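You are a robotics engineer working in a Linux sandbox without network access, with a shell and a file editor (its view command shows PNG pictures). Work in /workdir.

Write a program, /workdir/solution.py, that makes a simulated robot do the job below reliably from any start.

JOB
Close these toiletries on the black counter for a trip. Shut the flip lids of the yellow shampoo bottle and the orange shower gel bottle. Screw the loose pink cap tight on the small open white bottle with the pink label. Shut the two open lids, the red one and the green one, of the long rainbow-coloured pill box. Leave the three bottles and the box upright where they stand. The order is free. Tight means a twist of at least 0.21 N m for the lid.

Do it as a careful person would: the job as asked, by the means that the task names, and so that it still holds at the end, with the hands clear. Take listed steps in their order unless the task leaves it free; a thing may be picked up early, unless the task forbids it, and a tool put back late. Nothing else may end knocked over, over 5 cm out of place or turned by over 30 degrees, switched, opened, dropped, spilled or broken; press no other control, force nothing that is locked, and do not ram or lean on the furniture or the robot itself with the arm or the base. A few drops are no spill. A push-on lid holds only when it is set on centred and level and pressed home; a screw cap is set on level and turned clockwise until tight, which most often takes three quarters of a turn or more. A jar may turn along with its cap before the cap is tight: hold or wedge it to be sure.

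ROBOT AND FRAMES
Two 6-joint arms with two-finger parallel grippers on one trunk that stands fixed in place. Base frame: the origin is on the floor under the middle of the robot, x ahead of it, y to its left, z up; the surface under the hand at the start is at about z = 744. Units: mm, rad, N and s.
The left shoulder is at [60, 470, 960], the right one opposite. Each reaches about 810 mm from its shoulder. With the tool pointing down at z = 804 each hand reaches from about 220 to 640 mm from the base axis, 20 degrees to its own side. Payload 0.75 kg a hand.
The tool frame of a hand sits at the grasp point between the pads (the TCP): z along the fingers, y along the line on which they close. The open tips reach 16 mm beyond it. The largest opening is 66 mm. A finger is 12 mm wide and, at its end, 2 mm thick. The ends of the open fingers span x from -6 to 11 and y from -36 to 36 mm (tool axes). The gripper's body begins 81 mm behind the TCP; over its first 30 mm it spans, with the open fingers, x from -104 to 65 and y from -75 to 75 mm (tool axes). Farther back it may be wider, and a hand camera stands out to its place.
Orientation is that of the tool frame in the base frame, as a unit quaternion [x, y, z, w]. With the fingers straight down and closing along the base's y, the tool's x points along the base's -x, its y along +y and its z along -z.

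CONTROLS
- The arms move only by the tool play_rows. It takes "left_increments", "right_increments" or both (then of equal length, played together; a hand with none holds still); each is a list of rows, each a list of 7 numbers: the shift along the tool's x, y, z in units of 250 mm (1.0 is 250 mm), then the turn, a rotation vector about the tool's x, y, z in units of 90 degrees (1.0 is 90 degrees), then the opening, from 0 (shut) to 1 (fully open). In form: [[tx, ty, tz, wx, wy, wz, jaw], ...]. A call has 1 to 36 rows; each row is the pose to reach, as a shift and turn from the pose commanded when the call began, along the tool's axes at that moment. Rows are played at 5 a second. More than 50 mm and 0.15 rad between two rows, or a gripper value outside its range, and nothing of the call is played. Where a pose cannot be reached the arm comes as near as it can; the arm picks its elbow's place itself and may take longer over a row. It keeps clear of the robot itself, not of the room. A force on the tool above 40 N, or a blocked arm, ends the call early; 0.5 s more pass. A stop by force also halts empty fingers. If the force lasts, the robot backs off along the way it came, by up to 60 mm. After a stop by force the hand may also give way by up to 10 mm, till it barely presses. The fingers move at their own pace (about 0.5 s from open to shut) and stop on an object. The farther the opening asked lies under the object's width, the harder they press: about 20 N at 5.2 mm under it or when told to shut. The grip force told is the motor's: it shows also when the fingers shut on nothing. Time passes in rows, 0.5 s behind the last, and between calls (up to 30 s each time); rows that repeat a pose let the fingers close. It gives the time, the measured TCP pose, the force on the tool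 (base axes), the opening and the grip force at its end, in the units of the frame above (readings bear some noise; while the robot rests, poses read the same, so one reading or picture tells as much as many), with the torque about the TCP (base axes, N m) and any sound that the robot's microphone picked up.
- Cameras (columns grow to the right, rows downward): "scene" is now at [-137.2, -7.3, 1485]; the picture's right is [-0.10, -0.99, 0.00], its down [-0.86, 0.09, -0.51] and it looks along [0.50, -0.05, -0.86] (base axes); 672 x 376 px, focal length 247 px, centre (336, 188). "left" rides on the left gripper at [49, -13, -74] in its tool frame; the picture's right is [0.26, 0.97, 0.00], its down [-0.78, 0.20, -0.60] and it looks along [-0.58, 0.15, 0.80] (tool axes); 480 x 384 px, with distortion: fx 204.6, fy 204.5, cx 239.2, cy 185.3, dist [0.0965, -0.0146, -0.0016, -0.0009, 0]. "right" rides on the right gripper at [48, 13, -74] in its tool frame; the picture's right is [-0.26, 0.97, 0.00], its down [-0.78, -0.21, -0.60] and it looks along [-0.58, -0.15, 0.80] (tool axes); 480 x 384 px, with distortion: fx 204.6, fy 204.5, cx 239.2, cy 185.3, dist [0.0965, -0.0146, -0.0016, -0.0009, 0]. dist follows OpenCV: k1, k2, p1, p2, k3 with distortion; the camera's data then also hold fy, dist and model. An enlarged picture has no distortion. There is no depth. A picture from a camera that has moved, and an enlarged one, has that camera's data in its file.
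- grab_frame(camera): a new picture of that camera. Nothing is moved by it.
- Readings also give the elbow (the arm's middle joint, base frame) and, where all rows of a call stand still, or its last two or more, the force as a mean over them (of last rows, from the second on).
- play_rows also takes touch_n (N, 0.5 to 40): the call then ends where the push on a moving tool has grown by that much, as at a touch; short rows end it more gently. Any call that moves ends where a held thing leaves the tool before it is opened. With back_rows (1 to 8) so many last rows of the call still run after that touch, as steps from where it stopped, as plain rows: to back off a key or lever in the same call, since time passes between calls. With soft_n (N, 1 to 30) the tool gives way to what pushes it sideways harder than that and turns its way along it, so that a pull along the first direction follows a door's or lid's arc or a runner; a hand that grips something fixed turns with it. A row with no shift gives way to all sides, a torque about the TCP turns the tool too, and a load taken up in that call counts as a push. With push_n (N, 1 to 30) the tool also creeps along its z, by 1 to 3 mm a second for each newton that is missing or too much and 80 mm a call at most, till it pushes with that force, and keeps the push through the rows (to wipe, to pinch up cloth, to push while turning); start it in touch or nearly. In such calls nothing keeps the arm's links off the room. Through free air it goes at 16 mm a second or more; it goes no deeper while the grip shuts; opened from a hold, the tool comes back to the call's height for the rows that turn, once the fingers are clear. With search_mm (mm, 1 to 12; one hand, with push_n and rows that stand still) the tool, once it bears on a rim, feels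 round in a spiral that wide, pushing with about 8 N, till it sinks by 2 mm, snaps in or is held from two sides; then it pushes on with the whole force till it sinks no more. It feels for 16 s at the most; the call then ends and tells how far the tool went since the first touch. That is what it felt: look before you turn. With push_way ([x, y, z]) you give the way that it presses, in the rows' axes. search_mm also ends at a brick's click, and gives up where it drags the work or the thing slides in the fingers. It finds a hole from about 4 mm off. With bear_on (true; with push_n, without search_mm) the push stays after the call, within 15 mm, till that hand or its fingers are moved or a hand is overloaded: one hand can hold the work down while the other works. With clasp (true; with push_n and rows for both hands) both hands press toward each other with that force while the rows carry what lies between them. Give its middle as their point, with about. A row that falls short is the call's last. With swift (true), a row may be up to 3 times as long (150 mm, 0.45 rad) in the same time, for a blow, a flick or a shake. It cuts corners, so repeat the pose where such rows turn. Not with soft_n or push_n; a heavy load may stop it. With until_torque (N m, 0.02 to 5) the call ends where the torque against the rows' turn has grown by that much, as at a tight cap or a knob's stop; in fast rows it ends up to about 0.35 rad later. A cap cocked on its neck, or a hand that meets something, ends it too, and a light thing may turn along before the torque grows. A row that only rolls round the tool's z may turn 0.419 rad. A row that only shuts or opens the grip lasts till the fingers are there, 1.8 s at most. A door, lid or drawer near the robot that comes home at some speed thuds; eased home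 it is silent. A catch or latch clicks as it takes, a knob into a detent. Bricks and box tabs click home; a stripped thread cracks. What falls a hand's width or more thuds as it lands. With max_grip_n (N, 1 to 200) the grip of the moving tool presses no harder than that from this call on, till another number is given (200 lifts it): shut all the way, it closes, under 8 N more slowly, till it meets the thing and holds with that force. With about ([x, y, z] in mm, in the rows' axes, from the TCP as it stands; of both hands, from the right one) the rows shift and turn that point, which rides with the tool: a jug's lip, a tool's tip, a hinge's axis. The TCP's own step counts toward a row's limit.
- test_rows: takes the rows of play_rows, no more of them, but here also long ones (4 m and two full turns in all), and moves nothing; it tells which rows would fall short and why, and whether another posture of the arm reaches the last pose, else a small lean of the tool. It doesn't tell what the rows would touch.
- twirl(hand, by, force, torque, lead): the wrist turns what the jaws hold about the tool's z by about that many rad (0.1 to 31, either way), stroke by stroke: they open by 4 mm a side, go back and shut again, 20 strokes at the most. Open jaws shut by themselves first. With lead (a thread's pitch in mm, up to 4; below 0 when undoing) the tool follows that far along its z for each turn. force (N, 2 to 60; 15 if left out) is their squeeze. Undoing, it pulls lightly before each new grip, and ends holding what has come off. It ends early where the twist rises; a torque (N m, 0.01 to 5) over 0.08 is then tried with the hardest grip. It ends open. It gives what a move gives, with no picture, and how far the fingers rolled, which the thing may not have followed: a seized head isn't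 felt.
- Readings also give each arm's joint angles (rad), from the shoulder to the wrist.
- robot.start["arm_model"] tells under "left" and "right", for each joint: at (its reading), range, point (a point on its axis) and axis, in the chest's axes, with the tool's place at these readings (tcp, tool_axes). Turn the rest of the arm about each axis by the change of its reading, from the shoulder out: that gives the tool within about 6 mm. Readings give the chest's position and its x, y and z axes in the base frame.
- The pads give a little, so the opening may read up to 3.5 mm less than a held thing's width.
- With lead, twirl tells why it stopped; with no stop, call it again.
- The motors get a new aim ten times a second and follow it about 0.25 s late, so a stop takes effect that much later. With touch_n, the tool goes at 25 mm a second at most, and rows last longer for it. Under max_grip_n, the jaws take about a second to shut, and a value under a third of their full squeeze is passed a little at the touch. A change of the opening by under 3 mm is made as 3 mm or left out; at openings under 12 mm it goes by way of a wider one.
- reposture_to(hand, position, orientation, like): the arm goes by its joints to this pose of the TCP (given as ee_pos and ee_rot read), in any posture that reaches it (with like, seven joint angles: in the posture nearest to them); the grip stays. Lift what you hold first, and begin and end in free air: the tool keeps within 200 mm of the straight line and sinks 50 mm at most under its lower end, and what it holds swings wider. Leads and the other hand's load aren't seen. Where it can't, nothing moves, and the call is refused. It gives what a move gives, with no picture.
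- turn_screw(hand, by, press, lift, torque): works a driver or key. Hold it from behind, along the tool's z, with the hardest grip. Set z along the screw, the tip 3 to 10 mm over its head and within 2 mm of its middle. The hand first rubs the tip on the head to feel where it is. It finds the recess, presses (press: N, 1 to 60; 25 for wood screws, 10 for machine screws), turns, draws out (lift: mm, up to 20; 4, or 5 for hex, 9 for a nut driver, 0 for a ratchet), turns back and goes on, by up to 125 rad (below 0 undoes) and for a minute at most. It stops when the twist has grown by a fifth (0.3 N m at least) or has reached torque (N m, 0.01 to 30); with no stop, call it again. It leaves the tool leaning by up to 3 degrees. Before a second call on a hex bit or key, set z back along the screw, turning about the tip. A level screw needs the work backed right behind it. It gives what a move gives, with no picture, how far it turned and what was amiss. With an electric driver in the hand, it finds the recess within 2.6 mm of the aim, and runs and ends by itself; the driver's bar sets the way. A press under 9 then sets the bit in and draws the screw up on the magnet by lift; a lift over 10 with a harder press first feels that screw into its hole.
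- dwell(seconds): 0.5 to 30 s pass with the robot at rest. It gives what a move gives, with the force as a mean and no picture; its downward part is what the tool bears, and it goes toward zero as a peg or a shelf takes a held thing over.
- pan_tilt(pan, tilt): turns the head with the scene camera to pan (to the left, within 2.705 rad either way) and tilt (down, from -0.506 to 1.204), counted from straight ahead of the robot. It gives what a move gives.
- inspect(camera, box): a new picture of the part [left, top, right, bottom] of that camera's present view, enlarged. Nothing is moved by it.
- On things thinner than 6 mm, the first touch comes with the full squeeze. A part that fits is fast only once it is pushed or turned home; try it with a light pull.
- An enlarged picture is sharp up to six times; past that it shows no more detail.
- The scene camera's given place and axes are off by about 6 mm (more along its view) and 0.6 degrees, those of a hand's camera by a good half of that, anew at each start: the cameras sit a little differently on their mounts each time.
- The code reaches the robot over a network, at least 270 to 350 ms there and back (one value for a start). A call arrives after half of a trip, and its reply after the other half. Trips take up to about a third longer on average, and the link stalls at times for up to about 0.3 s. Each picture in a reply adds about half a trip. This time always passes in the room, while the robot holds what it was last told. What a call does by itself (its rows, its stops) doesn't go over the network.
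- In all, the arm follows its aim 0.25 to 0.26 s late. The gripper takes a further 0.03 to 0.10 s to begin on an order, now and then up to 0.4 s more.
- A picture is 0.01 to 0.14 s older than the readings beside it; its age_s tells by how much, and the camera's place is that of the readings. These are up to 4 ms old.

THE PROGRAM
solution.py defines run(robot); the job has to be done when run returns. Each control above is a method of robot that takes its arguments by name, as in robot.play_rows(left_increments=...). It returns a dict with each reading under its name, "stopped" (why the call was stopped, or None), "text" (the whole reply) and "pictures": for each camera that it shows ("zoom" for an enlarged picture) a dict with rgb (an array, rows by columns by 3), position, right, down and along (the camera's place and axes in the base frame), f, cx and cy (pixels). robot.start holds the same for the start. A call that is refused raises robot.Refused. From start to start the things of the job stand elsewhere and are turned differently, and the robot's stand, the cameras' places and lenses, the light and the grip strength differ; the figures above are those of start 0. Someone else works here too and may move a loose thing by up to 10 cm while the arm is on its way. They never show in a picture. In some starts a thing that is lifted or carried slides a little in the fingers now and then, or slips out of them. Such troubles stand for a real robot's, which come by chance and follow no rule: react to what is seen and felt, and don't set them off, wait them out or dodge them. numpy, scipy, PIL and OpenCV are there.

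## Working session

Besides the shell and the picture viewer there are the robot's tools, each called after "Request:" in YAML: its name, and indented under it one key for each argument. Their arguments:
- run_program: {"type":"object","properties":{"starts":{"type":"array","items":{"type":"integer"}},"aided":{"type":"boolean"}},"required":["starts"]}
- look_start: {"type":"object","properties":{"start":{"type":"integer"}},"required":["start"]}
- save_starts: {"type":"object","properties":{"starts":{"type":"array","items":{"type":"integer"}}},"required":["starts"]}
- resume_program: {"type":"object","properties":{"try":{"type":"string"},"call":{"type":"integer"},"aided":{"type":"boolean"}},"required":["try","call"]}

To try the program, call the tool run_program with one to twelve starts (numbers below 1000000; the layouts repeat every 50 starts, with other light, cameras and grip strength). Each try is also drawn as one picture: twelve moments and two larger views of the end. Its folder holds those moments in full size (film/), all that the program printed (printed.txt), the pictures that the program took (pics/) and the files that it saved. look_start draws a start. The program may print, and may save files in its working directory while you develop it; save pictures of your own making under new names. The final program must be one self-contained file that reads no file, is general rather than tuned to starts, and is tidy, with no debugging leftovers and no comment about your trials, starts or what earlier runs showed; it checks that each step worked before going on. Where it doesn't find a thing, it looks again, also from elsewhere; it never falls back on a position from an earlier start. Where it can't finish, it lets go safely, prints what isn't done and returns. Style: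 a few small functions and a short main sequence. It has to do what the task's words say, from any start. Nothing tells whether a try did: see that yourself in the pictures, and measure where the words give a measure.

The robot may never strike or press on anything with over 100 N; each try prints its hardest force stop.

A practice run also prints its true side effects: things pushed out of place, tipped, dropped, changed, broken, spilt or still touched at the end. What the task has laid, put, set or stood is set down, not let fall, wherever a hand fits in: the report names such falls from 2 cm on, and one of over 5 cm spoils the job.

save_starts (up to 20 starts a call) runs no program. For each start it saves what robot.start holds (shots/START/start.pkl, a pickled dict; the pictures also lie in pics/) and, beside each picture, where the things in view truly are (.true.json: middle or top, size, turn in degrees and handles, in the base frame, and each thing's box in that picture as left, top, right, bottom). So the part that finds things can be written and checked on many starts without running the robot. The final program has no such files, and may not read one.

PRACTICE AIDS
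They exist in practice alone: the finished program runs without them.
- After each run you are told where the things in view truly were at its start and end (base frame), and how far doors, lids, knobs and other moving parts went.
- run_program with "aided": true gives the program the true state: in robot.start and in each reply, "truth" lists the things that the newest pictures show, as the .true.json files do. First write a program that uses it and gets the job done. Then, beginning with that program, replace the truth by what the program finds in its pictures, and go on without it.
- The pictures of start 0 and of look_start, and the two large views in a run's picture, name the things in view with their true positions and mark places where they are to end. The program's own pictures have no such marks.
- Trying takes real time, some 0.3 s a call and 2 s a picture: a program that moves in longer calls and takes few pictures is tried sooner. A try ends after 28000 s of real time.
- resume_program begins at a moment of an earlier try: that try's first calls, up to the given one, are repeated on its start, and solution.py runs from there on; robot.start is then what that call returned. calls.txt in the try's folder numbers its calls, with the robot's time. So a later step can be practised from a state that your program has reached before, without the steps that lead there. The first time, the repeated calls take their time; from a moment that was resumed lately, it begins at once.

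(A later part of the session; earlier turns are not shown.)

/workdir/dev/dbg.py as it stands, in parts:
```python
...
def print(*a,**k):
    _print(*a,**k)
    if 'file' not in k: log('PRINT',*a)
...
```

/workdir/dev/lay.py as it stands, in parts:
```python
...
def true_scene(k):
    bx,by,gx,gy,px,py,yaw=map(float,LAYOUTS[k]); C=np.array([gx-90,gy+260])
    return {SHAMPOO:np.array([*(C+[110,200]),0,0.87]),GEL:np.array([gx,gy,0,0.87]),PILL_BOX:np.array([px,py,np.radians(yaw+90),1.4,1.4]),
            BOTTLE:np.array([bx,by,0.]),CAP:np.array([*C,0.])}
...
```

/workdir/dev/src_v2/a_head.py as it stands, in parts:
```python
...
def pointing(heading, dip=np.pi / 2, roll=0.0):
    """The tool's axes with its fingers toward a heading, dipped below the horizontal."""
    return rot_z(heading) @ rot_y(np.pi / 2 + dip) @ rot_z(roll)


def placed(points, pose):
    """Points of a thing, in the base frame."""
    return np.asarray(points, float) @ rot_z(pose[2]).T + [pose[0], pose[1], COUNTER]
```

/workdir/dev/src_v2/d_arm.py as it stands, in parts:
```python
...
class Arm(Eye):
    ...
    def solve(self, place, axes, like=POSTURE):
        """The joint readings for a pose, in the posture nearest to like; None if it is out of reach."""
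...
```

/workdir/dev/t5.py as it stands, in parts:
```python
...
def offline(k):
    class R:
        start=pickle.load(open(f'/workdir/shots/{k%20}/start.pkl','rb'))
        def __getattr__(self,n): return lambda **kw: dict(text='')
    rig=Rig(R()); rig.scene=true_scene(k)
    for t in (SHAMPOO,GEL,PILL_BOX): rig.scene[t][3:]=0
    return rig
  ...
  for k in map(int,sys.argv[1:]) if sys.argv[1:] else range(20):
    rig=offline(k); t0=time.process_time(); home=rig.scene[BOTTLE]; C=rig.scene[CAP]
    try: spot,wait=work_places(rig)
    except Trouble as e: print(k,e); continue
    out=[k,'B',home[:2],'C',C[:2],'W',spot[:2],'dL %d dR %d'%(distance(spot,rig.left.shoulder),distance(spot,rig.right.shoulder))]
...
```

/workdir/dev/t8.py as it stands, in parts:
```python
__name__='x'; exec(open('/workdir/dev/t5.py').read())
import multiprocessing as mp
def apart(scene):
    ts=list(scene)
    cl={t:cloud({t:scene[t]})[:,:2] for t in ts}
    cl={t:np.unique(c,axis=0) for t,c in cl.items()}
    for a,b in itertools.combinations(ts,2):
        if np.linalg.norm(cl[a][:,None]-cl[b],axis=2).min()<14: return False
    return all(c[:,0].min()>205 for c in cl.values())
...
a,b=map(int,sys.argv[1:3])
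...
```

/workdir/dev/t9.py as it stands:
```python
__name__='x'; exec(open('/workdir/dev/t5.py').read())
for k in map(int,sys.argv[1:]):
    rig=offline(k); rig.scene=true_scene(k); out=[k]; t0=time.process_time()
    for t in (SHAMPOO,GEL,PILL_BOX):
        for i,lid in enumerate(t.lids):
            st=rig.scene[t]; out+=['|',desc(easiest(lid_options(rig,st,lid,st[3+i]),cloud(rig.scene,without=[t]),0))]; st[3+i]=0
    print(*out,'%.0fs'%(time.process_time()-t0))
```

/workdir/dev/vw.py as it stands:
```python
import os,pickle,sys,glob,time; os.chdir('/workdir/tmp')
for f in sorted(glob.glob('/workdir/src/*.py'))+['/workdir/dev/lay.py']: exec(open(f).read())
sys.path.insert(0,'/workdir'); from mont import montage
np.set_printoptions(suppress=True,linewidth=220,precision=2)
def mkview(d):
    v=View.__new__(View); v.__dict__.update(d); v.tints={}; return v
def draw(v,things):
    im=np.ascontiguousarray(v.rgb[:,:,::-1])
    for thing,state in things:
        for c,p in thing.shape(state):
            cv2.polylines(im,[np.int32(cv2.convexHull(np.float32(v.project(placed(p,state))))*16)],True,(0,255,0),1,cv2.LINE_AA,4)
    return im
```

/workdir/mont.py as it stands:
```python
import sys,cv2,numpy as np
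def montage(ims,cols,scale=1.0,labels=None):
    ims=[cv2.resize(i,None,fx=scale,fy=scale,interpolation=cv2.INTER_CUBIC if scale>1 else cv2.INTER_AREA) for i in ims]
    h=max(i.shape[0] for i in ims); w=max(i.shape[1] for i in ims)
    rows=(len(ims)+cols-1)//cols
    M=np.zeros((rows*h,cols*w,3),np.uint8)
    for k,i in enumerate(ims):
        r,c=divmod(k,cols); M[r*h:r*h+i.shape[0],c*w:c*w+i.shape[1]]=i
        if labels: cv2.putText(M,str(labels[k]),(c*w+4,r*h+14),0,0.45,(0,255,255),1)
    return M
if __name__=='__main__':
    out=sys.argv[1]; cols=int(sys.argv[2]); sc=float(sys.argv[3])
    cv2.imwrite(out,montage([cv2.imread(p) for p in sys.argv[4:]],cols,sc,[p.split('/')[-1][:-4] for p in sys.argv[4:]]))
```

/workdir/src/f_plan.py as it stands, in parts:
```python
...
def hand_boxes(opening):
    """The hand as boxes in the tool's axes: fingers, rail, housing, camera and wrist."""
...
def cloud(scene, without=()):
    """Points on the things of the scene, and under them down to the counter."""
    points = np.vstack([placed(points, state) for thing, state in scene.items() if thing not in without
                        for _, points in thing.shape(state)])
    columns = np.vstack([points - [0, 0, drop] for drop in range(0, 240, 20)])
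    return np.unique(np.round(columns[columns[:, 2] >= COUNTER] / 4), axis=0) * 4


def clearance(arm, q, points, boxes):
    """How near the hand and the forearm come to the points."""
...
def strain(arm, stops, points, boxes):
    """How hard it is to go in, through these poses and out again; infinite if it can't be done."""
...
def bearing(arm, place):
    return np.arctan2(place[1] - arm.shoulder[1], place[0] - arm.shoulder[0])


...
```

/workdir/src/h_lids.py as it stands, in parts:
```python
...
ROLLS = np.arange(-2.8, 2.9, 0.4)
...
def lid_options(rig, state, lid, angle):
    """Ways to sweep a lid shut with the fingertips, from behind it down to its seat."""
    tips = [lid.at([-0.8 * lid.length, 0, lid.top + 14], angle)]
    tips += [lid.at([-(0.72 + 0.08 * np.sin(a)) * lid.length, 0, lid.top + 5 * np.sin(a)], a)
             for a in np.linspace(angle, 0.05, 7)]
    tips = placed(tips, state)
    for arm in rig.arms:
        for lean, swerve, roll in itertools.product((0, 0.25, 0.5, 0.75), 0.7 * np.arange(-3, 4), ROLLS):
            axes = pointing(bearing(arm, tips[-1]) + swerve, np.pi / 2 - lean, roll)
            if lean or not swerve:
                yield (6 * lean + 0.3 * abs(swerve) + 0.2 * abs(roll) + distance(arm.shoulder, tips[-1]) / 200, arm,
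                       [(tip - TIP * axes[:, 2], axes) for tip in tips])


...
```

```bash
cd /workdir; cat > dev/t10.py <<'E'
__name__='x'; exec(open('/workdir/dev/t5.py').read())
k=int(sys.argv[1]); rig=offline(k); rig.scene=true_scene(k); t=PILL_BOX; lid=t.lids[0]; st=rig.scene[t]
for th in (SHAMPOO,GEL): rig.scene[th][3:]=0
pts=cloud(rig.scene,without=[t]); angle=1.4; boxes=hand_boxes(0)
tips = [lid.at([-0.8 * lid.length, 0, lid.top + 14], angle)]
tips += [lid.at([-(0.72 + 0.08 * np.sin(a)) * lid.length, 0, lid.top + 5 * np.sin(a)], a) for a in np.linspace(angle, 0.05, 7)]
tips = placed(tips, st); print(tips[[0,-1]])
for arm in rig.arms:
  for lean in (0.25,0.5,0.75,0.9,1.05,1.2):
    res=[]
    for sw in np.arange(-2.1,2.2,0.175):
      for roll in np.arange(-2.8,2.9,0.4):
        axes = pointing(bearing(arm, tips[-1]) + sw, np.pi / 2 - lean, roll)
        qs=[arm.solve(tip-TIP*axes[:,2],axes) for tip in tips[[0,-1]]]
        if any(q is None for q in qs): continue
        reach=max((arm.links[0] + arm.links[1]) * np.cos((q[2] - arm.bend) / 2) for q in qs)
        if reach>562: continue
        res.append((min(clearance(arm,q,pts,boxes) for q in qs),sw,roll,reach,min(abs(q[4]) for q in qs),strain(arm,[(tip-TIP*axes[:,2],axes) for tip in tips],pts,boxes) if 0 else 0))
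    print(arm.name,lean,[np.round(r[:5],1).tolist() for r in sorted(res)[::-1][:3]])
print(rig.left.links)
E
export OMP_NUM_THREADS=1 OPENBLAS_NUM_THREADS=1; python3 dev/t10.py 29; ls runs/025_start29/v_*pill* | head -3; rm -f tmp/m.png; python3 mont.py tmp/m.png 1 0.9 $(ls runs/025_start29/v_*sight_pill* | head -1)
```

```text
[[ 513.1 -119.5  802.8]
 [ 532.   -83.9  770.8]]
left 0.25 []
left 0.5 []
left 0.75 []
left 0.9 []
left 1.05 [[16.4, 0.0, 2.8, 558.9, 0.1], [16.3, 0.0, 2.4, 558.9, 0.1], [16.0, 0.0, -0.4, 558.9, 0.1]]
left 1.2 [[17.5, 0.0, 1.2, 548.4, 0.2], [17.2, 0.0, -0.0, 548.4, 0.2], [16.9, 0.0, 2.4, 548.4, 0.2]]
right 0.25 [[0.0, 0.4, 2.8, 560.5, 0.9], [0.0, 0.4, 2.4, 560.5, 0.9], [0.0, 0.4, 2.0, 560.5, 0.9]]
right 0.5 [[0.0, 0.9, 2.8, 549.4, 0.9], [0.0, 0.9, 2.4, 549.4, 0.9], [0.0, 0.9, 2.0, 549.4, 0.9]]
right 0.75 [[0.4, -1.0, -0.0, 552.6, 1.0], [0.0, 1.1, 2.8, 552.6, 1.0], [0.0, 1.1, 2.4, 552.6, 1.0]]
right 0.9 [[6.4, -1.0, 2.8, 548.7, 1.0], [5.6, -1.0, -0.4, 548.7, 1.0], [3.2, -1.0, -0.0, 548.7, 1.0]]
right 1.05 [[6.5, -1.0, 2.8, 547.9, 1.1], [4.9, -1.0, -0.4, 547.9, 1.1], [3.7, -1.0, -0.0, 547.9, 1.1]]
right 1.2 [[6.7, -1.0, 2.8, 550.2, 1.2], [6.1, -1.0, -0.0, 550.2, 1.2], [5.5, -1.0, -0.4, 550.2, 1.2]]
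[305.9 299.9 199.7]
runs/025_start29/v_070_sight_pill.jpg
runs/025_start29/v_146_sight_pill.jpg
runs/025_start29/v_156_sight_pill.jpg
```

View /workdir/tmp/m.png

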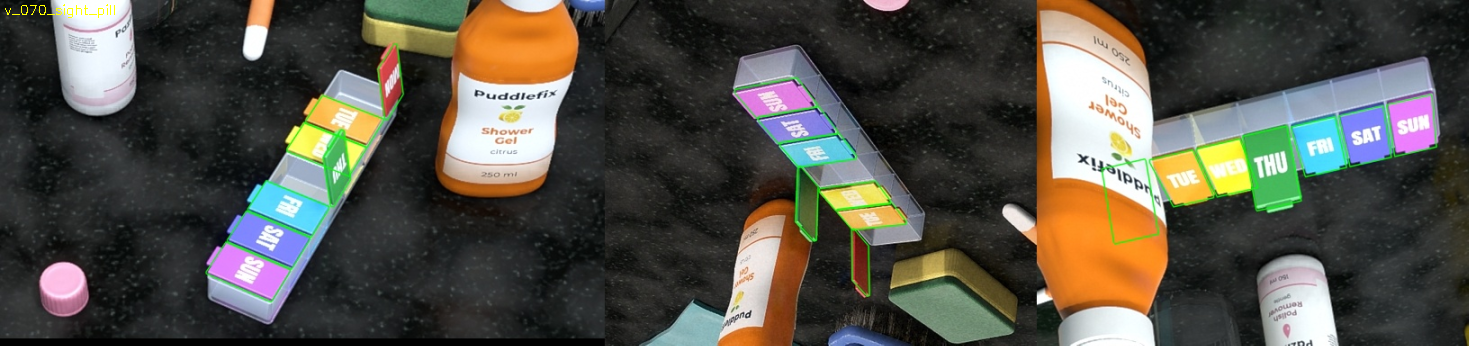

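```bash
cd /workdir; python3 - <<'E'
p='src/h_lids.py'; s=open(p).read()
s=s.replace('''itertools.product((0, 0.25, 0.5, 0.75), 0.7 * np.arange(-3, 4), ROLLS):
''','''itertools.product((0, 0.25, 0.5, 0.7, 0.9), 0.35 * np.arange(-5, 6), ROLLS):
''')
open(p,'w').write(s)
p='dev/t8.py'; s=open(p).read()
s=s.replace("min()<14","min()<GAP").replace("import multiprocessing as mp","import multiprocessing as mp\nGAP=int(os.environ.get('GAP',25)); LIDS=os.environ.get('LIDS')")
s=s.replace("    home=rig.scene[BOTTLE]\n","    home=rig.scene[BOTTLE]\n    if LIDS=='only': return seed,np.array(costs),s0\n").replace("for i,lid in enumerate(t.lids):\n","for i,lid in enumerate(t.lids):\n            if LIDS=='no': rig.scene[t][3+i]=0; continue\n")
open(p,'w').write(s)
E
cat > dev/t11.py <<'E'
__name__='x'; exec(open('/workdir/dev/t5.py').read())
for k in range(len(LAYOUTS)):
    s=true_scene(k); s[PILL_BOX][3:]=0
    cl={t:np.unique(cloud({t:s[t]})[:,:2],axis=0) for t in s}
    g=sorted((np.linalg.norm(cl[a][:,None]-cl[b],axis=2).min().round(),a.name[:5],b.name[:5]) for a,b in itertools.combinations(s,2))
    print(k,*g[0],end='; ')
E
export OMP_NUM_THREADS=1 OPENBLAS_NUM_THREADS=1; python3 dev/t11.py; python3 dev/t9.py 29;  time LIDS=only timeout 500 python3 dev/t8.py 0 100 2 > tmp/t8.txt; cut -d' ' -f2 tmp/t8.txt | sort | uniq -c; grep -v " ok " tmp/t8.txt
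```

```text
0 66.0 showe white; 1 38.0 pill  pink ; 2 32.0 showe pill ; 3 37.0 showe pill ; 4 48.0 showe pill ; 5 45.0 white pink ; 6 47.0 showe pill ; 7 32.0 showe pill ; 8 34.0 white pink ; 9 36.0 showe pill ; 10 59.0 showe pill ; 11 44.0 showe pill ; 12 64.0 showe pill ; 13 44.0 pill  white; 14 48.0 pill  pink ; 15 71.0 showe pill ; 16 53.0 white pink ; 17 34.0 showe pill ; 18 70.0 white pink ; 19 72.0 shamp white; 20 24.0 showe pill ; 21 40.0 showe pill ; 22 44.0 showe pill ; 23 52.0 showe white; 24 28.0 pill  white; 25 44.0 shamp white; 26 52.0 pill  white; 27 39.0 showe pill ; 28 56.0 pill  white; 29 36.0 showe pill ; 29 | l h-22 d75 c4.5 | r h36 d61 c5.8 | r h-20 d38 c20.0 | r h6 d49 c7.6 9s
      3 HARD
     97 ok
7 HARD [ 4.5  5.8 12.4  6.3] {'shampoo': [500.0, 290.0, 0.0], 'shower': [480.0, -170.0, 0.0], 'pill': [427.2, -54.9, -1.7], 'white': [421.5, 164.6, 0.0], 'pink': [390.0, 90.0, 0.0]}
13 HARD [ 4.   6.  10.   7.2] {'shampoo': [500.0, 340.0, 0.0], 'shower': [480.0, -120.0, 0.0], 'pill': [421.9, 2.2, -1.5], 'white': [375.8, 235.0, 0.0], 'pink': [390.0, 140.0, 0.0]}
91 HARD [ 3.6  4.2 10.1  5. ] {'shampoo': [450.0, 290.0, 0.0], 'shower': [430.0, -170.0, 0.0], 'pill': [378.8, -46.1, -1.3], 'white': [481.1, 173.3, 0.0], 'pink': [340.0, 90.0, 0.0]}
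real	4m56.531s
user	9m22.484s
sys	0m6.322s
```

```bash
cd /workdir && wc -l src/*.py && cat mk.sh mkd.sh && cat src/a_head.py src/b_cam.py src/c_see.py
```

```text
   58 src/a_head.py
  142 src/b_cam.py
  147 src/c_see.py
  220 src/d_arm.py
   61 src/e_rig.py
   93 src/f_plan.py
   62 src/g_look.py
   64 src/h_lids.py
  313 src/i_cap.py
   49 src/j_main.py
 1209 total
#!/bin/bash
cd /workdir; cat "$@" > solution.py; python3 -m py_compile solution.py
#!/bin/sh
./mk.sh src/*.py dev/dbg.py "$@"
"""Close the toiletries on the counter: two flip lids, two pill box lids and a screw cap.

The head camera makes a map of the counter's grain. The hand cameras find themselves on that
map, which calibrates both arms. Things are found by fitting simple coloured shapes to pictures.
Units are mm, rad and N; a thing's pose is (x, y, yaw) on the counter.
"""
import itertools

import cv2
import numpy as np
from scipy.optimize import least_squares, minimize
from scipy.spatial.transform import Rotation

COUNTER = 744.0
UP = np.array([0.0, 0.0, 1.0])


class Trouble(Exception):
    """A step did not work."""


# ---------------------------------------------------------------- geometry

def rot_x(a):
    return np.array([[1, 0, 0], [0, np.cos(a), -np.sin(a)], [0, np.sin(a), np.cos(a)]])


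def rot_y(a):
    return np.array([[np.cos(a), 0, np.sin(a)], [0, 1, 0], [-np.sin(a), 0, np.cos(a)]])


def rot_z(a):
    return np.array([[np.cos(a), -np.sin(a), 0], [np.sin(a), np.cos(a), 0], [0, 0, 1]])


def turn(vector):
    return Rotation.from_rotvec(vector).as_matrix()


def turn_between(a, b):
    """The rotation vector, in the axes of a, that takes the orientation a to b."""
    return Rotation.from_matrix(a.T @ b).as_rotvec()


def wrap(angle):
    return (angle + np.pi) % (2 * np.pi) - np.pi


def pointing(heading, dip=np.pi / 2, roll=0.0):
    """The tool's axes with its fingers toward a heading, dipped below the horizontal."""
    return rot_z(heading) @ rot_y(np.pi / 2 + dip) @ rot_z(roll)


def placed(points, pose):
    """Points of a thing, in the base frame."""
    return np.asarray(points, float) @ rot_z(pose[2]).T + [pose[0], pose[1], COUNTER]


# ---------------------------------------------------------------- cameras and the counter's map

HUES = {"red": (357, 14), "orange": (27, 14), "yellow": (51, 14), "green": (125, 35), "cyan": (195, 20),
        "blue": (217, 20), "violet": (250, 22), "magenta": (305, 22), "pink": (335, 35)}


def ramp(value, low, high):
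    return np.clip((value - low) / (high - low), 0, 1)


def colour_share(rgb, colour):
    """How much each pixel has this colour, from 0 to 1."""
    hue, saturation, value = cv2.split(cv2.cvtColor(rgb.astype(np.float32) / 255, cv2.COLOR_RGB2HSV))
    ground = np.percentile(value, 35)
    light = ramp(value, min(1.4 * ground + 0.04, 0.55), min(2.4 * ground + 0.12, 0.9))
    if colour == "white":
        return light * ramp(saturation, 0.4, 0.25)
    middle, spread = HUES[colour]
    near = ramp(np.abs((hue - middle + 180) % 360 - 180), 1.4 * spread, 0.8 * spread)
    if colour == "pink":
        glare = ramp(value, 0.8, 0.95) * ramp(saturation, 0.2, 0.12)
        return np.maximum(near * ramp(saturation, 0.06, 0.18) * light, 0.7 * glare)
    return near * ramp(saturation, 0.15, 0.4) * ramp(value, 0.15, 0.35)


class View:
    """A picture with its camera."""

    def __init__(self, picture):
        self.rgb = picture["rgb"]
        self.place = np.array(picture["position"], float)
        axes = np.column_stack([picture["right"], picture["down"], picture["along"]])
        self.axes = Rotation.from_matrix(axes).as_matrix()
        self.focal = np.array([picture["f"], picture.get("fy", picture["f"])])
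        self.centre = np.array([picture["cx"], picture["cy"]]) - 0.5
        self.lens = picture.get("dist", np.zeros(5))
        self.tints = {}

    def tint(self, colour):
        if colour not in self.tints:
            self.tints[colour] = cv2.GaussianBlur(colour_share(self.rgb, colour), (0, 0), 0.7)
        return self.tints[colour]

    def project(self, points):
        local = (points - self.place) @ self.axes
        x, y = (np.clip(local[..., i] / np.maximum(local[..., 2], 1e-3), -2, 2) for i in (0, 1))
        k1, k2, p1, p2, _ = self.lens
        r2 = np.minimum(x * x + y * y, 3.0)
        gain = 1 + k1 * r2 + k2 * r2 * r2
        bent = (x * gain + 2 * p1 * x * y + p2 * (r2 + 2 * x * x),
                y * gain + 2 * p2 * x * y + p1 * (r2 + 2 * y * y))
        return np.stack(bent, -1) * self.focal + self.centre

    def box_around(self, points):
        """The part of the picture to enlarge for these points; None if their middle is outside it."""
        size = np.array(self.rgb.shape[1::-1])
        if (np.abs(self.project(points.mean(0)) / size - 0.5) > 0.5).any():
            return None
        pixels = np.clip(self.project(points), 0, size)
        half = size * max(np.max(np.ptp(pixels, axis=0) / size), 1 / 6) / 2
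        middle = np.clip((pixels.min(0) + pixels.max(0)) / 2, half, size - half)
        return np.round(np.append(middle - half, middle + half)).astype(int).tolist()


def sample(image, pixels):
    """The image's values at an array of pixels of any shape; zero outside it."""
    flat = pixels.reshape(-1, 2).astype(np.float32)
    block = np.resize(flat, (len(flat) // 1024 + 1, 1024, 2))
    values = cv2.remap(image, block, None, cv2.INTER_LINEAR)
    return values.ravel()[:len(flat)].reshape(pixels.shape[:-1])


def counter_point(row, column, cell):
    return np.stack(np.broadcast_arrays(150.0 + row * cell, -520.0 + column * cell, COUNTER), -1)


def grain(view, cell):
    """The counter's grain as seen from straight above, and where bare counter is in sight."""
    soft = cv2.GaussianBlur(view.rgb.astype(np.float32), (0, 0), 1.5)
    high, low = soft.max(2), soft.min(2)
    bare = cv2.erode(np.float32((high < 165) & (high - low < 0.3 * high + 14)), np.ones((5, 5)))
    grey = cv2.GaussianBlur(view.rgb.mean(2, dtype=np.float32), (0, 0), 0.27 * cell)
    pixels = view.project(counter_point(*np.indices((630 // cell, 1080 // cell)), cell))
    seen = np.float32(sample(bare, pixels) > 0.99)
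    level = np.log(sample(grey, pixels) + 12) * seen
    fine, coarse = (cv2.GaussianBlur(level, (0, 0), s) / (cv2.GaussianBlur(seen, (0, 0), s) + 1e-4)
                    for s in (0.9, 5.5))
    return (fine - coarse) * seen, seen


def peak_offset(three):
    return 0.5 * (three[0] - three[2]) / (three[0] - 2 * three[1] + three[2] - 1e-9)


class CounterMap:
    """The counter's grain as the head camera sees it."""

    def __init__(self, views):
        self.layers = {}
        for cell in (3, 1):
            total, count = np.sum([grain(view, cell) for view in views], axis=0)
            self.layers[cell] = total / np.maximum(count, 1), np.minimum(count, 1)

    def match(self, view, cell, half, reach):
        """Where the view puts patches of the counter, and where they are on the map."""
        known, mapped = self.layers[cell]
        image, seen = grain(view, cell)
        cover = cv2.blur(seen, (2 * half, 2 * half)) * cv2.blur(mapped, (2 * half, 2 * half))
        rim, pairs = half + reach, []
        for i, j in itertools.product(*(range(rim, n - rim, 18 // cell) for n in image.shape)):
            if cover[i, j] < 0.75:
                continue
            patch = image[i - half:i + half + 1, j - half:j + half + 1]
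            fit = cv2.matchTemplate(known[i - rim:i + rim + 1, j - rim:j + rim + 1], patch,
                                    cv2.TM_CCOEFF_NORMED)
            _, best, _, (b, a) = cv2.minMaxLoc(fit)
            if best > 0.45 and 0 < a < 2 * reach and 0 < b < 2 * reach:
                pairs.append([i, j, i + a - reach + peak_offset(fit[a - 1:a + 2, b]),
                              j + b - reach + peak_offset(fit[a, b - 1:b + 2])])
        pairs = np.reshape(pairs, (-1, 4)).T
        return counter_point(*pairs[:2], cell), counter_point(*pairs[2:], cell)

    def locate(self, view):
        """Pixels of the view and the points of the map that they show; None if the grain is not recognised."""
        for cell, half, reach, slack in ((3, 9, 20, 7.0), (3, 9, 4, 3.0), (1, 18, 5, 1.5), (1, 18, 3, 1.0)):
            believed, actual = self.match(view, cell, half, reach)
            if len(actual) < 25:
                return None
            good = cv2.findHomography(believed[:, :2], actual[:, :2], cv2.RANSAC, slack)[1].ravel() > 0
            if good.sum() < 25:
                return None
            pixels, place, axes = view.project(believed[good]), view.place, view.axes

            def misfit(x):
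                view.place, view.axes = place + x[:3], turn(x[3:] / 200) @ axes
                return np.append(view.project(actual[good]) - pixels, 0.02 * x)

            misfit(least_squares(misfit, np.zeros(6), loss="soft_l1", f_scale=0.3 * slack).x)
        some = np.linspace(0, len(pixels) - 1, 25).astype(int)
        return pixels[some], actual[good][some]


# ---------------------------------------------------------------- the things and how they look

def ring(z, depth, width=None):
    """A circle, or a slightly squared oval, at the height z."""
    a = np.linspace(0, 2 * np.pi, 24, endpoint=False)
    x, y = (np.sign(c) * np.abs(c) ** (0.8 if width else 1) for c in (np.cos(a), np.sin(a)))
    return np.column_stack([depth * x, (width or depth) * y, np.full(24, float(z))])


def stack(*rings):
    return np.vstack([ring(*r) for r in rings])


def block(xs, ys, zs):
    return np.array(list(itertools.product(xs, ys, zs)), float)


class Lid:
    """A hinged lid. Its shape runs from the hinge along -x when it is shut."""

    def __init__(self, name, colour, hinge, shape, forces):
        self.name, self.colour, self.hinge, self.shape = name, colour, np.array(hinge, float), shape
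        self.forces = forces      # to press it home with, one after the other until it clicks
        self.length, self.top = -shape[:, 0].min(), shape[:, 2].max()

    def at(self, points, angle):
        return np.asarray(points, float) @ rot_y(angle).T + self.hinge

    def part(self, angle):
        return self.colour, self.at(self.shape, angle)


class Thing:
    """Convex parts, each a colour and points from the foot's middle, and hinged lids."""

    def __init__(self, name, parts, lids=()):
        self.name, self.parts, self.lids = name, parts, lids

    def shape(self, state):
        return self.parts + [lid.part(np.clip(angle, 0, 2.4)) for lid, angle in zip(self.lids, state[3:])]

    def raised(self, height, lean=np.eye(3)):
        return Thing(self.name, [(colour, points @ lean.T + height * UP) for colour, points in self.parts])


def flip_lid(name, colour, height, radius):
    return Lid(name, colour, (radius, 0, height), stack((0, radius), (9, radius)) - [radius, 0, 0], (5, 10, 18, 27))


def pill_lid(colour, day):
    hinge = 21.5, 26 * (3 - day), 23
    return Lid(colour + " pill box lid", colour, hinge, block((-42, 0), (-12, 12), (0, 2)), (5, 10))


CAP = Thing("pink cap", [("pink", stack((0, 14), (16, 14), (18, 12.7)))])
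BOTTLE = Thing("white bottle", [("white", stack((0, 21.7), (5, 23.8), (90, 23.8), (98, 19), (108, 12))),
                                ("white", stack((110, 11.3), (133, 11.3)))])
SHAMPOO = Thing("shampoo bottle", [("yellow", stack((4, 23, 39), (140, 22, 39), (179, 19))),
                                   ("blue", stack((180, 20), (194.5, 20)))],
                [flip_lid("shampoo lid", "blue", 196, 20.2)])
GEL = Thing("shower gel bottle", [("orange", stack((104, 20.5, 35), (118, 23, 34.5), (130, 20, 30), (160, 18))),
                                  ("white", stack((160, 19), (174.5, 19)))],
            [flip_lid("shower gel lid", "white", 176, 19.2)])
RAINBOW = [pill_lid(colour, day) for day, colour in
           enumerate(("red", "orange", "yellow", "green", "cyan", "violet", "magenta"))]
PILL_BOX = Thing("pill box", [RAINBOW[day].part(0) for day in (1, 2, 4, 5, 6)], [RAINBOW[0], RAINBOW[3]])


def outline(view, points):
    """Pixels along a convex part's outline, and the outward normals, as long as their spacing."""
    hull = cv2.convexHull(np.float32(view.project(points)))[:, 0]
    hull = np.vstack([hull, hull[:1]])
    length = np.append(0, np.cumsum(np.linalg.norm(np.diff(hull, axis=0), axis=1)))
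    edge = np.column_stack([np.interp(np.linspace(0, length[-1], 65), length, c) for c in hull.T])
    return (edge[1:] + edge[:-1]) / 2, np.diff(edge, axis=0)[:, ::-1] * [1, -1] + 1e-9


def outline_fit(view, thing, state, blur):
    """How well the picture's colours end, within blur mm, on the outline of the thing in this state."""
    parts = [(colour, placed(points, state)) for colour, points in thing.shape(state)]
    blur = max(1.5, blur * view.focal[0] / np.linalg.norm(parts[-1][1][-1] - view.place))
    outlines = [outline(view, points) for _, points in parts]
    found = whole = 0.0
    for i, (edge, normal) in enumerate(outlines):
        spacing = np.linalg.norm(normal, axis=1)
        shown = np.ones(len(edge), bool)
        for j, (other, outward) in enumerate(outlines):
            if j != i and parts[j][0] == parts[i][0]:
                shown &= (edge @ outward.T > (other * outward).sum(1)).any(1)
        across = edge + normal / spacing[:, None] * blur * np.linspace(-1, 1, 6)[:, None, None]
        values = sample(view.tint(parts[i][0]), across)
        found += (values[:3].mean(0) - values[3:].mean(0)) @ (spacing * shown)
        whole += spacing.sum() * (i < len(thing.parts))
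    return found / whole


def fit(views, thing, state, blur=1.5):
    return sum(outline_fit(view, thing, state, blur) for view in views)


def polish(score, steps):
    """The multiple of the steps at which score(step, blur) peaks, and that score."""
    found = np.zeros(steps.shape[1])
    options = dict(initial_simplex=np.eye(len(steps) + 1, len(steps)), xatol=0.03, fatol=1)
    for blur in (5, 1.5):
        best = minimize(lambda x: -score(found + x @ steps, blur), np.zeros(len(steps)), method="Nelder-Mead",
                        options=options)
        found = found + best.x @ steps
    return found, -best.fun


def refine(views, thing, state):
    """The state nearby that fits the pictures best, and its fit."""
    steps = np.diag([3.0, 3.0] + [0.1] * (len(state) - 2))[:None if thing.lids else 2]
    step, score = polish(lambda step, blur: fit(views, thing, state + step, blur), steps)
    return state + step, score


def with_lids(views, thing, pose):
    """The pose followed by the angle that fits each lid best."""
    state = np.append(pose[:3], np.zeros(len(thing.lids)))
    for lid in np.eye(len(state))[3:]:
        state = max((state + lid * a for a in np.arange(0, 2.4, 0.12)), key=lambda s: fit(views, thing, s, 4))
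    return state


def measure(views, thing, state):
    """Like refine, but with the lids' angles found anew."""
    return refine(views, thing, with_lids(views, thing, refine(views, thing, state)[0]))


def find(views, thing, spots):
    """The state of the thing, near one of the spots, that fits the pictures best, and its fit."""
    yaws = np.arange(-np.pi, np.pi, np.pi / 16) if thing.lids else [0.0]
    poses = []
    for yaw in yaws:
        probes = [(c, (0.4 * p.mean(0) + 0.6 * p[::len(p) // 6 | 1]) @ rot_z(yaw).T) for c, p in thing.parts]
        inside = sum(sample(v.tint(c), v.project(spots[:, None] + p)).mean(1) for c, p in probes for v in views)
        poses += [np.array([x, y, yaw]) for x, y, _ in spots[np.argsort(-inside)[:256 // len(yaws)]]]
    poses = sorted(poses, key=lambda pose: fit(views, thing, pose, 6))[-3:]
    poses += [poses[-1] + [0, 0, yaw] for yaw in yaws[::4] if yaw]
    states = sorted((with_lids(views, thing, pose) for pose in poses), key=lambda s: fit(views, thing, s, 4))
    return max((measure(views, thing, state) for state in states[-2:]), key=lambda result: result[1])


def spots_around(middle, reach, step):
    return block(*(np.arange(m - r, m + r + 1, step) for m, r in zip(middle, reach)), [COUNTER])
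```

```bash
cd /workdir && cat src/d_arm.py src/e_rig.py src/f_plan.py
```

```text
# ---------------------------------------------------------------- the robot

JOINTS = [0, 1, 3, 4, 5, 6]
LAG = np.array([2, 18, 7, 4, 3, 2.5]) / 1000      # how far friction keeps a moving joint behind its command
OPENING = 66.0
TIP = 16.0                                        # from the TCP to the fingertips
POSTURE = np.array([-0.15, -0.3, 1.75, 0, 1.7, 0])


class Eye:
    """A camera. The first six errors are those of its mount."""

    def __init__(self, rig, name, spread):
        self.rig, self.name, self.spread = rig, name, np.array(spread)
        self.errors, self.full = np.zeros(len(spread)), View(rig.state["pictures"][name])

    def mounted(self, place, axes):
        return place + axes @ self.errors[:3], axes @ turn(self.errors[3:6])

    def view(self, points=None):
        """A new picture, enlarged around the points if there are any; None if they are out of sight."""
        self.full.place, self.full.axes = self.camera()
        if points is None:
            picture = self.rig.call("grab_frame", camera=self.name)["pictures"][self.name]
        else:
            box = self.full.box_around(points)
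            if box is None:
                return None
            picture = self.rig.call("inspect", camera=self.name, box=box)["pictures"]["zoom"]
        view = View(picture)
        view.place, view.axes = self.camera()
        return view


class Head(Eye):
    """The head camera, once turned to the counter."""

    def __init__(self, rig):
        rig.call("pan_tilt", pan=0.0, tilt=0.9)
        rig.call("grab_frame", camera="scene")
        super().__init__(rig, "scene", [6, 6, 8] + [0.01] * 3)
        self.read = self.full.place, self.full.axes

    def camera(self):
        return self.mounted(*self.read)

    def true_points(self, mapped):
        """Where points of the map truly lie, since it was made with the camera's pose as read."""
        place, axes = self.camera()
        rays = (mapped - self.read[0]) @ self.read[1] @ axes.T
        return place + rays * (COUNTER - place[2]) / rays[:, 2:]


class Arm(Eye):
    """An arm with its camera. The last six errors are its joints' offsets. Poses are true unless called read."""

    def __init__(self, rig, side):
        super().__init__(rig, side, [4] * 3 + [0.007] * 3 + [0.05] * 6)
        model = rig.state["arm_model"][side]
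        points = np.array(model["point"] + [model["tcp"]])[[1, 3, 5, 7]]
        self.shoulder = points[0] + rig.state["chest position"]
        self.links = np.linalg.norm(np.diff(points, axis=0), axis=1)
        self.bend = np.arccos((points[1, 2] - points[0, 2]) / self.links[0]) - model["at"][1]
        self.sense = model["axis"][0][2]
        self.range = np.array(model["range"])[JOINTS]
        self.aim, self.lag, self.opening = self.joints, LAG, OPENING
        self.way_back = None      # while the hand holds a thing: the poses that set it down again
        place, axes = self.read_pose(self.joints)
        self.mount = (self.full.place - place) @ axes, axes.T @ self.full.axes

    def reading(self, name):
        return np.array(self.rig.state[f"{self.name}_{name}"])

    @property
    def joints(self):
        return self.reading("joint angles")[JOINTS]

    def forearm(self, q):
        return rot_z(self.sense * q[0]) @ rot_y(q[1] + q[2] - np.pi / 2)

    def read_pose(self, q):
        upper, fore = rot_z(self.sense * q[0]) @ rot_y(q[1] + self.bend), self.forearm(q)
        axes = fore @ rot_x(self.sense * q[3]) @ rot_y(q[4]) @ rot_x(self.sense * q[5]) @ rot_y(np.pi / 2)
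        return self.shoulder + self.links @ [upper[:, 2], fore[:, 0], axes[:, 2]], axes

    def pose(self, q=None):
        return self.read_pose((self.joints if q is None else q) + self.errors[6:])

    def camera(self, q=None):
        place, axes = self.pose(q)
        return self.mounted(place + axes @ self.mount[0], axes @ self.mount[1])

    def solve(self, place, axes, like=POSTURE):
        """The joint readings for a pose, in the posture nearest to like; None if it is out of reach."""
        a, b, c = self.links
        wrist = place - c * axes[:, 2] - self.shoulder
        cosine = (wrist @ wrist - a * a - b * b) / (2 * a * b)
        if abs(cosine) > 0.9:
            return None
        elbow = np.arccos(cosine)
        lift = np.arctan2(np.hypot(*wrist[:2]), wrist[2]) - np.arctan2(b * np.sin(elbow), a + b * cosine)
        q = [self.sense * np.arctan2(wrist[1], wrist[0]), lift - self.bend, elbow + self.bend]
        m = self.forearm(q).T @ axes @ rot_y(-np.pi / 2)
        wrists = [[self.sense * np.arctan2(s * m[1, 0], -s * m[2, 0]), s * np.arccos(m[0, 0]),
                   self.sense * np.arctan2(s * m[0, 1], s * m[0, 2])] for s in (1, -1)]
        options = [wrap(np.append(q, angles) - self.errors[6:]) for angles in wrists]
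        options = [q for q in options if (q > self.range[:, 0] + 0.06).all() and (q < self.range[:, 1] - 0.06).all()]
        return min(options, key=lambda q: np.abs(q - like).sum(), default=None)

    def line(self, q, place, axes, step=25.0):
        """Joint readings along the straight way from q to a pose; None if the arm can't follow it."""
        start, facing = self.pose(q)
        twist = turn_between(facing, axes)
        count = int(max(np.linalg.norm(place - start) / step, np.linalg.norm(twist) / 0.1)) + 1
        path = [q]
        for share in np.arange(1, count + 1) / count:
            path.append(self.solve(start + share * (place - start), facing @ turn(share * twist), path[-1]))
            if path[-1] is None or np.abs(path[-1] - path[-2]).max() > 0.5:
                return None
        return path[1:]

    def row(self, q):
        """The row that takes the command from where it is to these joint readings."""
        (start, facing), (place, axes) = self.read_pose(self.aim), self.read_pose(q)
        return [*(place - start) @ facing / 250, *turn_between(facing, axes) / (np.pi / 2)]

    def follow(self, path):
        """Play a path of joint readings, each joint commanded ahead by its friction's lag."""
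        for first in range(0, len(path), 36):
            before = last = self.joints
            lead = old_lead = self.aim - last
            rows = []
            for q in path[first:first + 36]:
                moving = np.abs(q - last) > 0.0015
                lead, last = np.where(moving, np.sign(q - last) * self.lag, lead), np.where(moving, q, last)
                rows.append(self.row(q + lead))
            stopped = self.play(rows)
            if stopped:
                raise Trouble(f"the {self.name} hand was stopped: {stopped}")
            stuck, overshoot = np.abs(self.joints - before) < 0.004, (self.joints - q) * np.sign(lead)
            turned_back = lead * old_lead < -0.8 * self.lag ** 2
            lag = np.clip(self.lag - 0.3 * turned_back * overshoot, 0.5 * LAG, 1.3 * LAG)
            self.aim = self.joints + np.clip(lead * lag / self.lag + stuck * (q - self.joints), -lag, lag)
            self.lag = lag

    def command(self, q):
        if not self.play([self.row(q)]):
            self.aim = q

    def rest(self, push=0.0):
        """Command the present pose, or one push mm lower, so that the arm does not creep on."""
        place, axes = self.pose()
        aim = self.solve(place - push * UP, axes, self.joints)
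        self.command(self.joints if aim is None else aim)

    def play(self, rows, **options):
        rows = [[*map(float, row), self.opening / OPENING] for row in rows]
        stopped = self.rig.call("play_rows", **{self.name + "_increments": rows}, **options)["stopped"]
        if stopped:
            self.aim = self.joints
        return stopped

    def through(self, stops, step=25.0):
        path = [self.joints]
        for place, axes in stops:
            leg = self.line(path[-1], place, axes, step)
            if leg is None:
                raise Trouble(f"the {self.name} hand can't reach {np.round(place)}")
            path += leg
        self.follow(path[1:])

    def move(self, place, axes, step=25.0):
        self.through([(place, axes)], step)

    def ease(self, place, axes):
        """Come in along the fingers in ever shorter moves, so that no joint turns back against its friction."""
        for gap in (18, 9, 4, 0):
            self.move(place - gap * axes[:, 2], axes, step=10)

    def swing(self, q, splits=2):
        """Go to joint readings through free air, in halves if the robot finds no way at once."""
        if q is None:
            raise Trouble(f"the {self.name} hand can't reach that far")
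        before, (place, axes) = self.joints, self.read_pose(q)
        try:
            self.rig.call("reposture_to", hand=self.name, position=place.tolist(), like=np.insert(q, 2, 0).tolist(),
                          orientation=Rotation.from_matrix(axes).as_quat().tolist())
            self.aim = self.joints + np.sign(q - before) * self.lag
        except Trouble:
            if not splits:
                raise
            self.swing((before + q) / 2, splits - 1)
            self.swing(q, splits - 1)

    def hover(self, x, y, z, heading, dip, roll):
        """Swing to a pose that is given for the left arm and mirrored for the right one."""
        axes = pointing(-self.sense * heading, dip, -self.sense * roll)
        self.swing(self.solve(np.array([x, -self.sense * y, z]), axes))

    def press(self, force, **options):
        """Press straight down for a moment. End with a touch, which brings the command back to the hand."""
        down = -UP @ self.pose()[1]
        if not self.play(np.zeros((8, 6)), push_n=force, push_way=down.tolist(), **options):
            self.play(np.outer(np.arange(1, 9) / 250, [*down, 0, 0, 0]), touch_n=0.5)

    def grip(self, opening):
        self.opening = opening
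        self.play(np.zeros((2, 6)))

    @property
    def wound(self):
        """How far the wrist is turned clockwise from the middle of its range."""
        return self.sense * self.joints[5]

    def roll(self, angle, step, **options):
        """Turn the hand clockwise about its own axis; tell whether that was stopped."""
        angles = np.linspace(0, angle, int(abs(angle) / step) + 2)[1:]
        stopped = self.play(np.outer(angles, [0, 0, 0, 0, 0, 2 / np.pi]), **options)
        self.aim[5] = self.joints[5]
        return bool(stopped)
# poses of the left hand as x, y, z, heading, dip and roll
PARK = (240, 370, 1090, -1.15, 0.95, 0.0)
LOOKOUTS = [(380, 60, 1060, -1.7, 0.9, 2.4), (380, 200, 1060, -0.9, 1.57, 1.5), (330, 130, 1060, -0.9, 1.57, 0.0),
            (400, 200, 1060, -0.9, 1.57, -1.5), (450, 200, 1060, -0.3, 0.8, -2.4), (330, 300, 1060, 0.0, 1.57, 0.0)]


class Rig:
    """The robot with its latest readings, and the states of the things."""

    def __init__(self, robot):
        self.robot, self.state = robot, dict(robot.start)
        self.scene, self.homes, self.sightings, self.clicks = {}, {}, [], 0
        self.left, self.right = self.arms = Arm(self, "left"), Arm(self, "right")
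        self.head, self.map = Head(self), None
        self.eyes = self.head, *self.arms

    def call(self, control, **arguments):
        try:
            reply = getattr(self.robot, control)(**arguments)
        except self.robot.Refused as refusal:
            raise Trouble(f"{control} was refused: {refusal}") from None
        self.state.update(reply)
        self.clicks += sum("heard" in line and "click" in line for line in reply["text"].splitlines())
        return reply

    def views(self, points):
        """Enlarged pictures of the points from every camera that faces them."""
        return [view for view in (eye.view(points) for eye in self.eyes) if view]

    def learn(self, arm):
        """Find the hand's camera on the map, and fit all errors anew to all such sightings."""
        self.call("dwell", seconds=1.5)
        view = arm.view()
        matches = self.map.locate(view)
        if matches is None:
            return
        self.sightings.append((arm, arm.joints, view, *matches))
        spread = np.concatenate([eye.spread for eye in self.eyes])

        def misfit(x):
            self.head.errors, self.left.errors, self.right.errors = np.split(x * spread, [6, 18])
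            gaps = [0.6 * x]
            for hand, q, seen, pixels, mapped in self.sightings:
                seen.place, seen.axes = hand.camera(q)
                gaps.append((seen.project(self.head.true_points(mapped)) - pixels).ravel())
            return np.concatenate(gaps)

        errors = np.concatenate([eye.errors for eye in self.eyes])
        misfit(least_squares(misfit, errors / spread, loss="soft_l1", ftol=1e-4).x)

    def calibrate(self):
        for arm in self.arms:
            arm.hover(*PARK)
        self.map = CounterMap([self.head.view(block((x, x + 280), (y, y + 450), [COUNTER]))
                               for x in (200, 480) for y in (-450, 0)])
        for arm in self.arms:
            for pose in LOOKOUTS + [PARK]:
                arm.hover(*pose)
                self.learn(arm)
            if sum(sighting[0] is arm for sighting in self.sightings) < 4:
                raise Trouble(f"the {arm.name} camera does not recognise the counter")
# ---------------------------------------------------------------- planning

HIGH = COUNTER + 280          # over everything within reach
BACK = 50.0                   # the last stretch of an approach runs along the fingers
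DECK = np.vstack([block((163, 130, 95), np.arange(-400, 401, 16), [829]),       # the robot's own body
                  block([163], np.arange(-400, 401, 16), (770, 800))])


def hand_boxes(opening):
    """The hand as boxes in the tool's axes: fingers, rail, housing, camera and wrist."""
    half = opening / 2
    return np.array([[[-7, -half - 7, -5], [11, half + 7, 16]], [[-20, -half - 15, -30], [22, half + 15, -5]],
                     [[-31, -half - 24, -81], [33, half + 24, -30]], [[-28, -75, -111], [28, 75, -81]],
                     [[-104, -23, -140], [0, 23, -81]], [[0, -30, -100], [65, 30, -64]],
                     [[-35, -35, -235], [35, 35, -100]]])


def cloud(scene, without=()):
    """Points on the things of the scene, and under them down to the counter."""
    points = np.vstack([placed(points, state) for thing, state in scene.items() if thing not in without
                        for _, points in thing.shape(state)])
    columns = np.vstack([points - [0, 0, drop] for drop in range(0, 240, 20)])
    return np.unique(np.round(columns[columns[:, 2] >= COUNTER] / 4), axis=0) * 4


def clearance(arm, q, points, boxes):
    """How near the hand and the forearm come to the points."""
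    place, axes = arm.pose(q)
    local = ((points - place) @ axes)[:, None]
    hand = np.linalg.norm(local - np.clip(local, boxes[:, 0], boxes[:, 1]), axis=2).min()
    local = (points - place + arm.links[2] * axes[:, 2]) @ arm.forearm(q)
    return min(hand, np.linalg.norm(local - np.clip(local, [-300, -35, -35], [0, 35, 35]), axis=1).min())


def way_in(arm, place, axes):
    """The poses from high over the counter down to this one."""
    near = place - BACK * axes[:, 2]
    wrist = near - arm.links[2] * axes[:, 2] - arm.shoulder
    wrist[2] += max(0, HIGH + 65 * np.hypot(*axes[:2, 2]) + TIP - near[2])
    wrist[:2] *= min(1, np.sqrt(490 ** 2 - wrist[2] ** 2) / np.hypot(*wrist[:2]))
    return [(arm.shoulder + wrist + arm.links[2] * axes[:, 2], axes), (near, axes), (place, axes)]


def strain(arm, stops, points, boxes):
    """How hard it is to go in, through these poses and out again; infinite if it can't be done."""
    ends = [arm.solve(*stops[0]), arm.solve(*stops[-1])]
    if any(q is None or clearance(arm, q, points, boxes) < 3 for q in ends):
        return np.inf
    stops = way_in(arm, *stops[0]) + stops[1:] + way_in(arm, *stops[-1])[1::-1]
    path = [arm.solve(*stops[0])]
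    for place, axes in stops[1:]:
        leg = None if path[0] is None else arm.line(path[-1], place, axes, 35)
        if leg is None:
            return np.inf
        path += leg
    joints = np.array(path)
    reach = (arm.links[0] + arm.links[1]) * np.cos((joints[:, 2].min() - arm.bend) / 2)
    wrist = np.abs(joints[:, 4]).min()
    if reach > 562 or wrist < 0.2:
        return np.inf
    room, deck = (min(clearance(arm, q, near, boxes) for q in path) for near in (points, DECK))
    if min(room, deck) < 3:
        return np.inf
    cramped = excess(35, room, 14) + (12 / room) ** 2 + excess(22, deck, 8)
    return cramped + excess(reach, 470, 45) + 3 * max(0, 0.6 - wrist)


def excess(value, limit, scale):
    return (max(0, value - limit) / scale) ** 2


def easiest(options, points, opening):
    """Of options (cost, arm, stops), the one with the least cost once its strain is added."""
    best = (np.inf, None, None)
    for cost, arm, stops in sorted(options, key=lambda option: option[0]):
        if cost < best[0]:
            option = cost + strain(arm, stops, points, hand_boxes(opening)), arm, stops
            best = min(best, option, key=lambda option: option[0])
    return best


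def chosen(option, purpose):
    if not np.isfinite(option[0]):
        raise Trouble(f"there is no way to {purpose}")
    return option[1:]


def bearing(arm, place):
    return np.arctan2(place[1] - arm.shoulder[1], place[0] - arm.shoulder[0])


def distance(a, b):
    return np.hypot(a[0] - b[0], a[1] - b[1])
```

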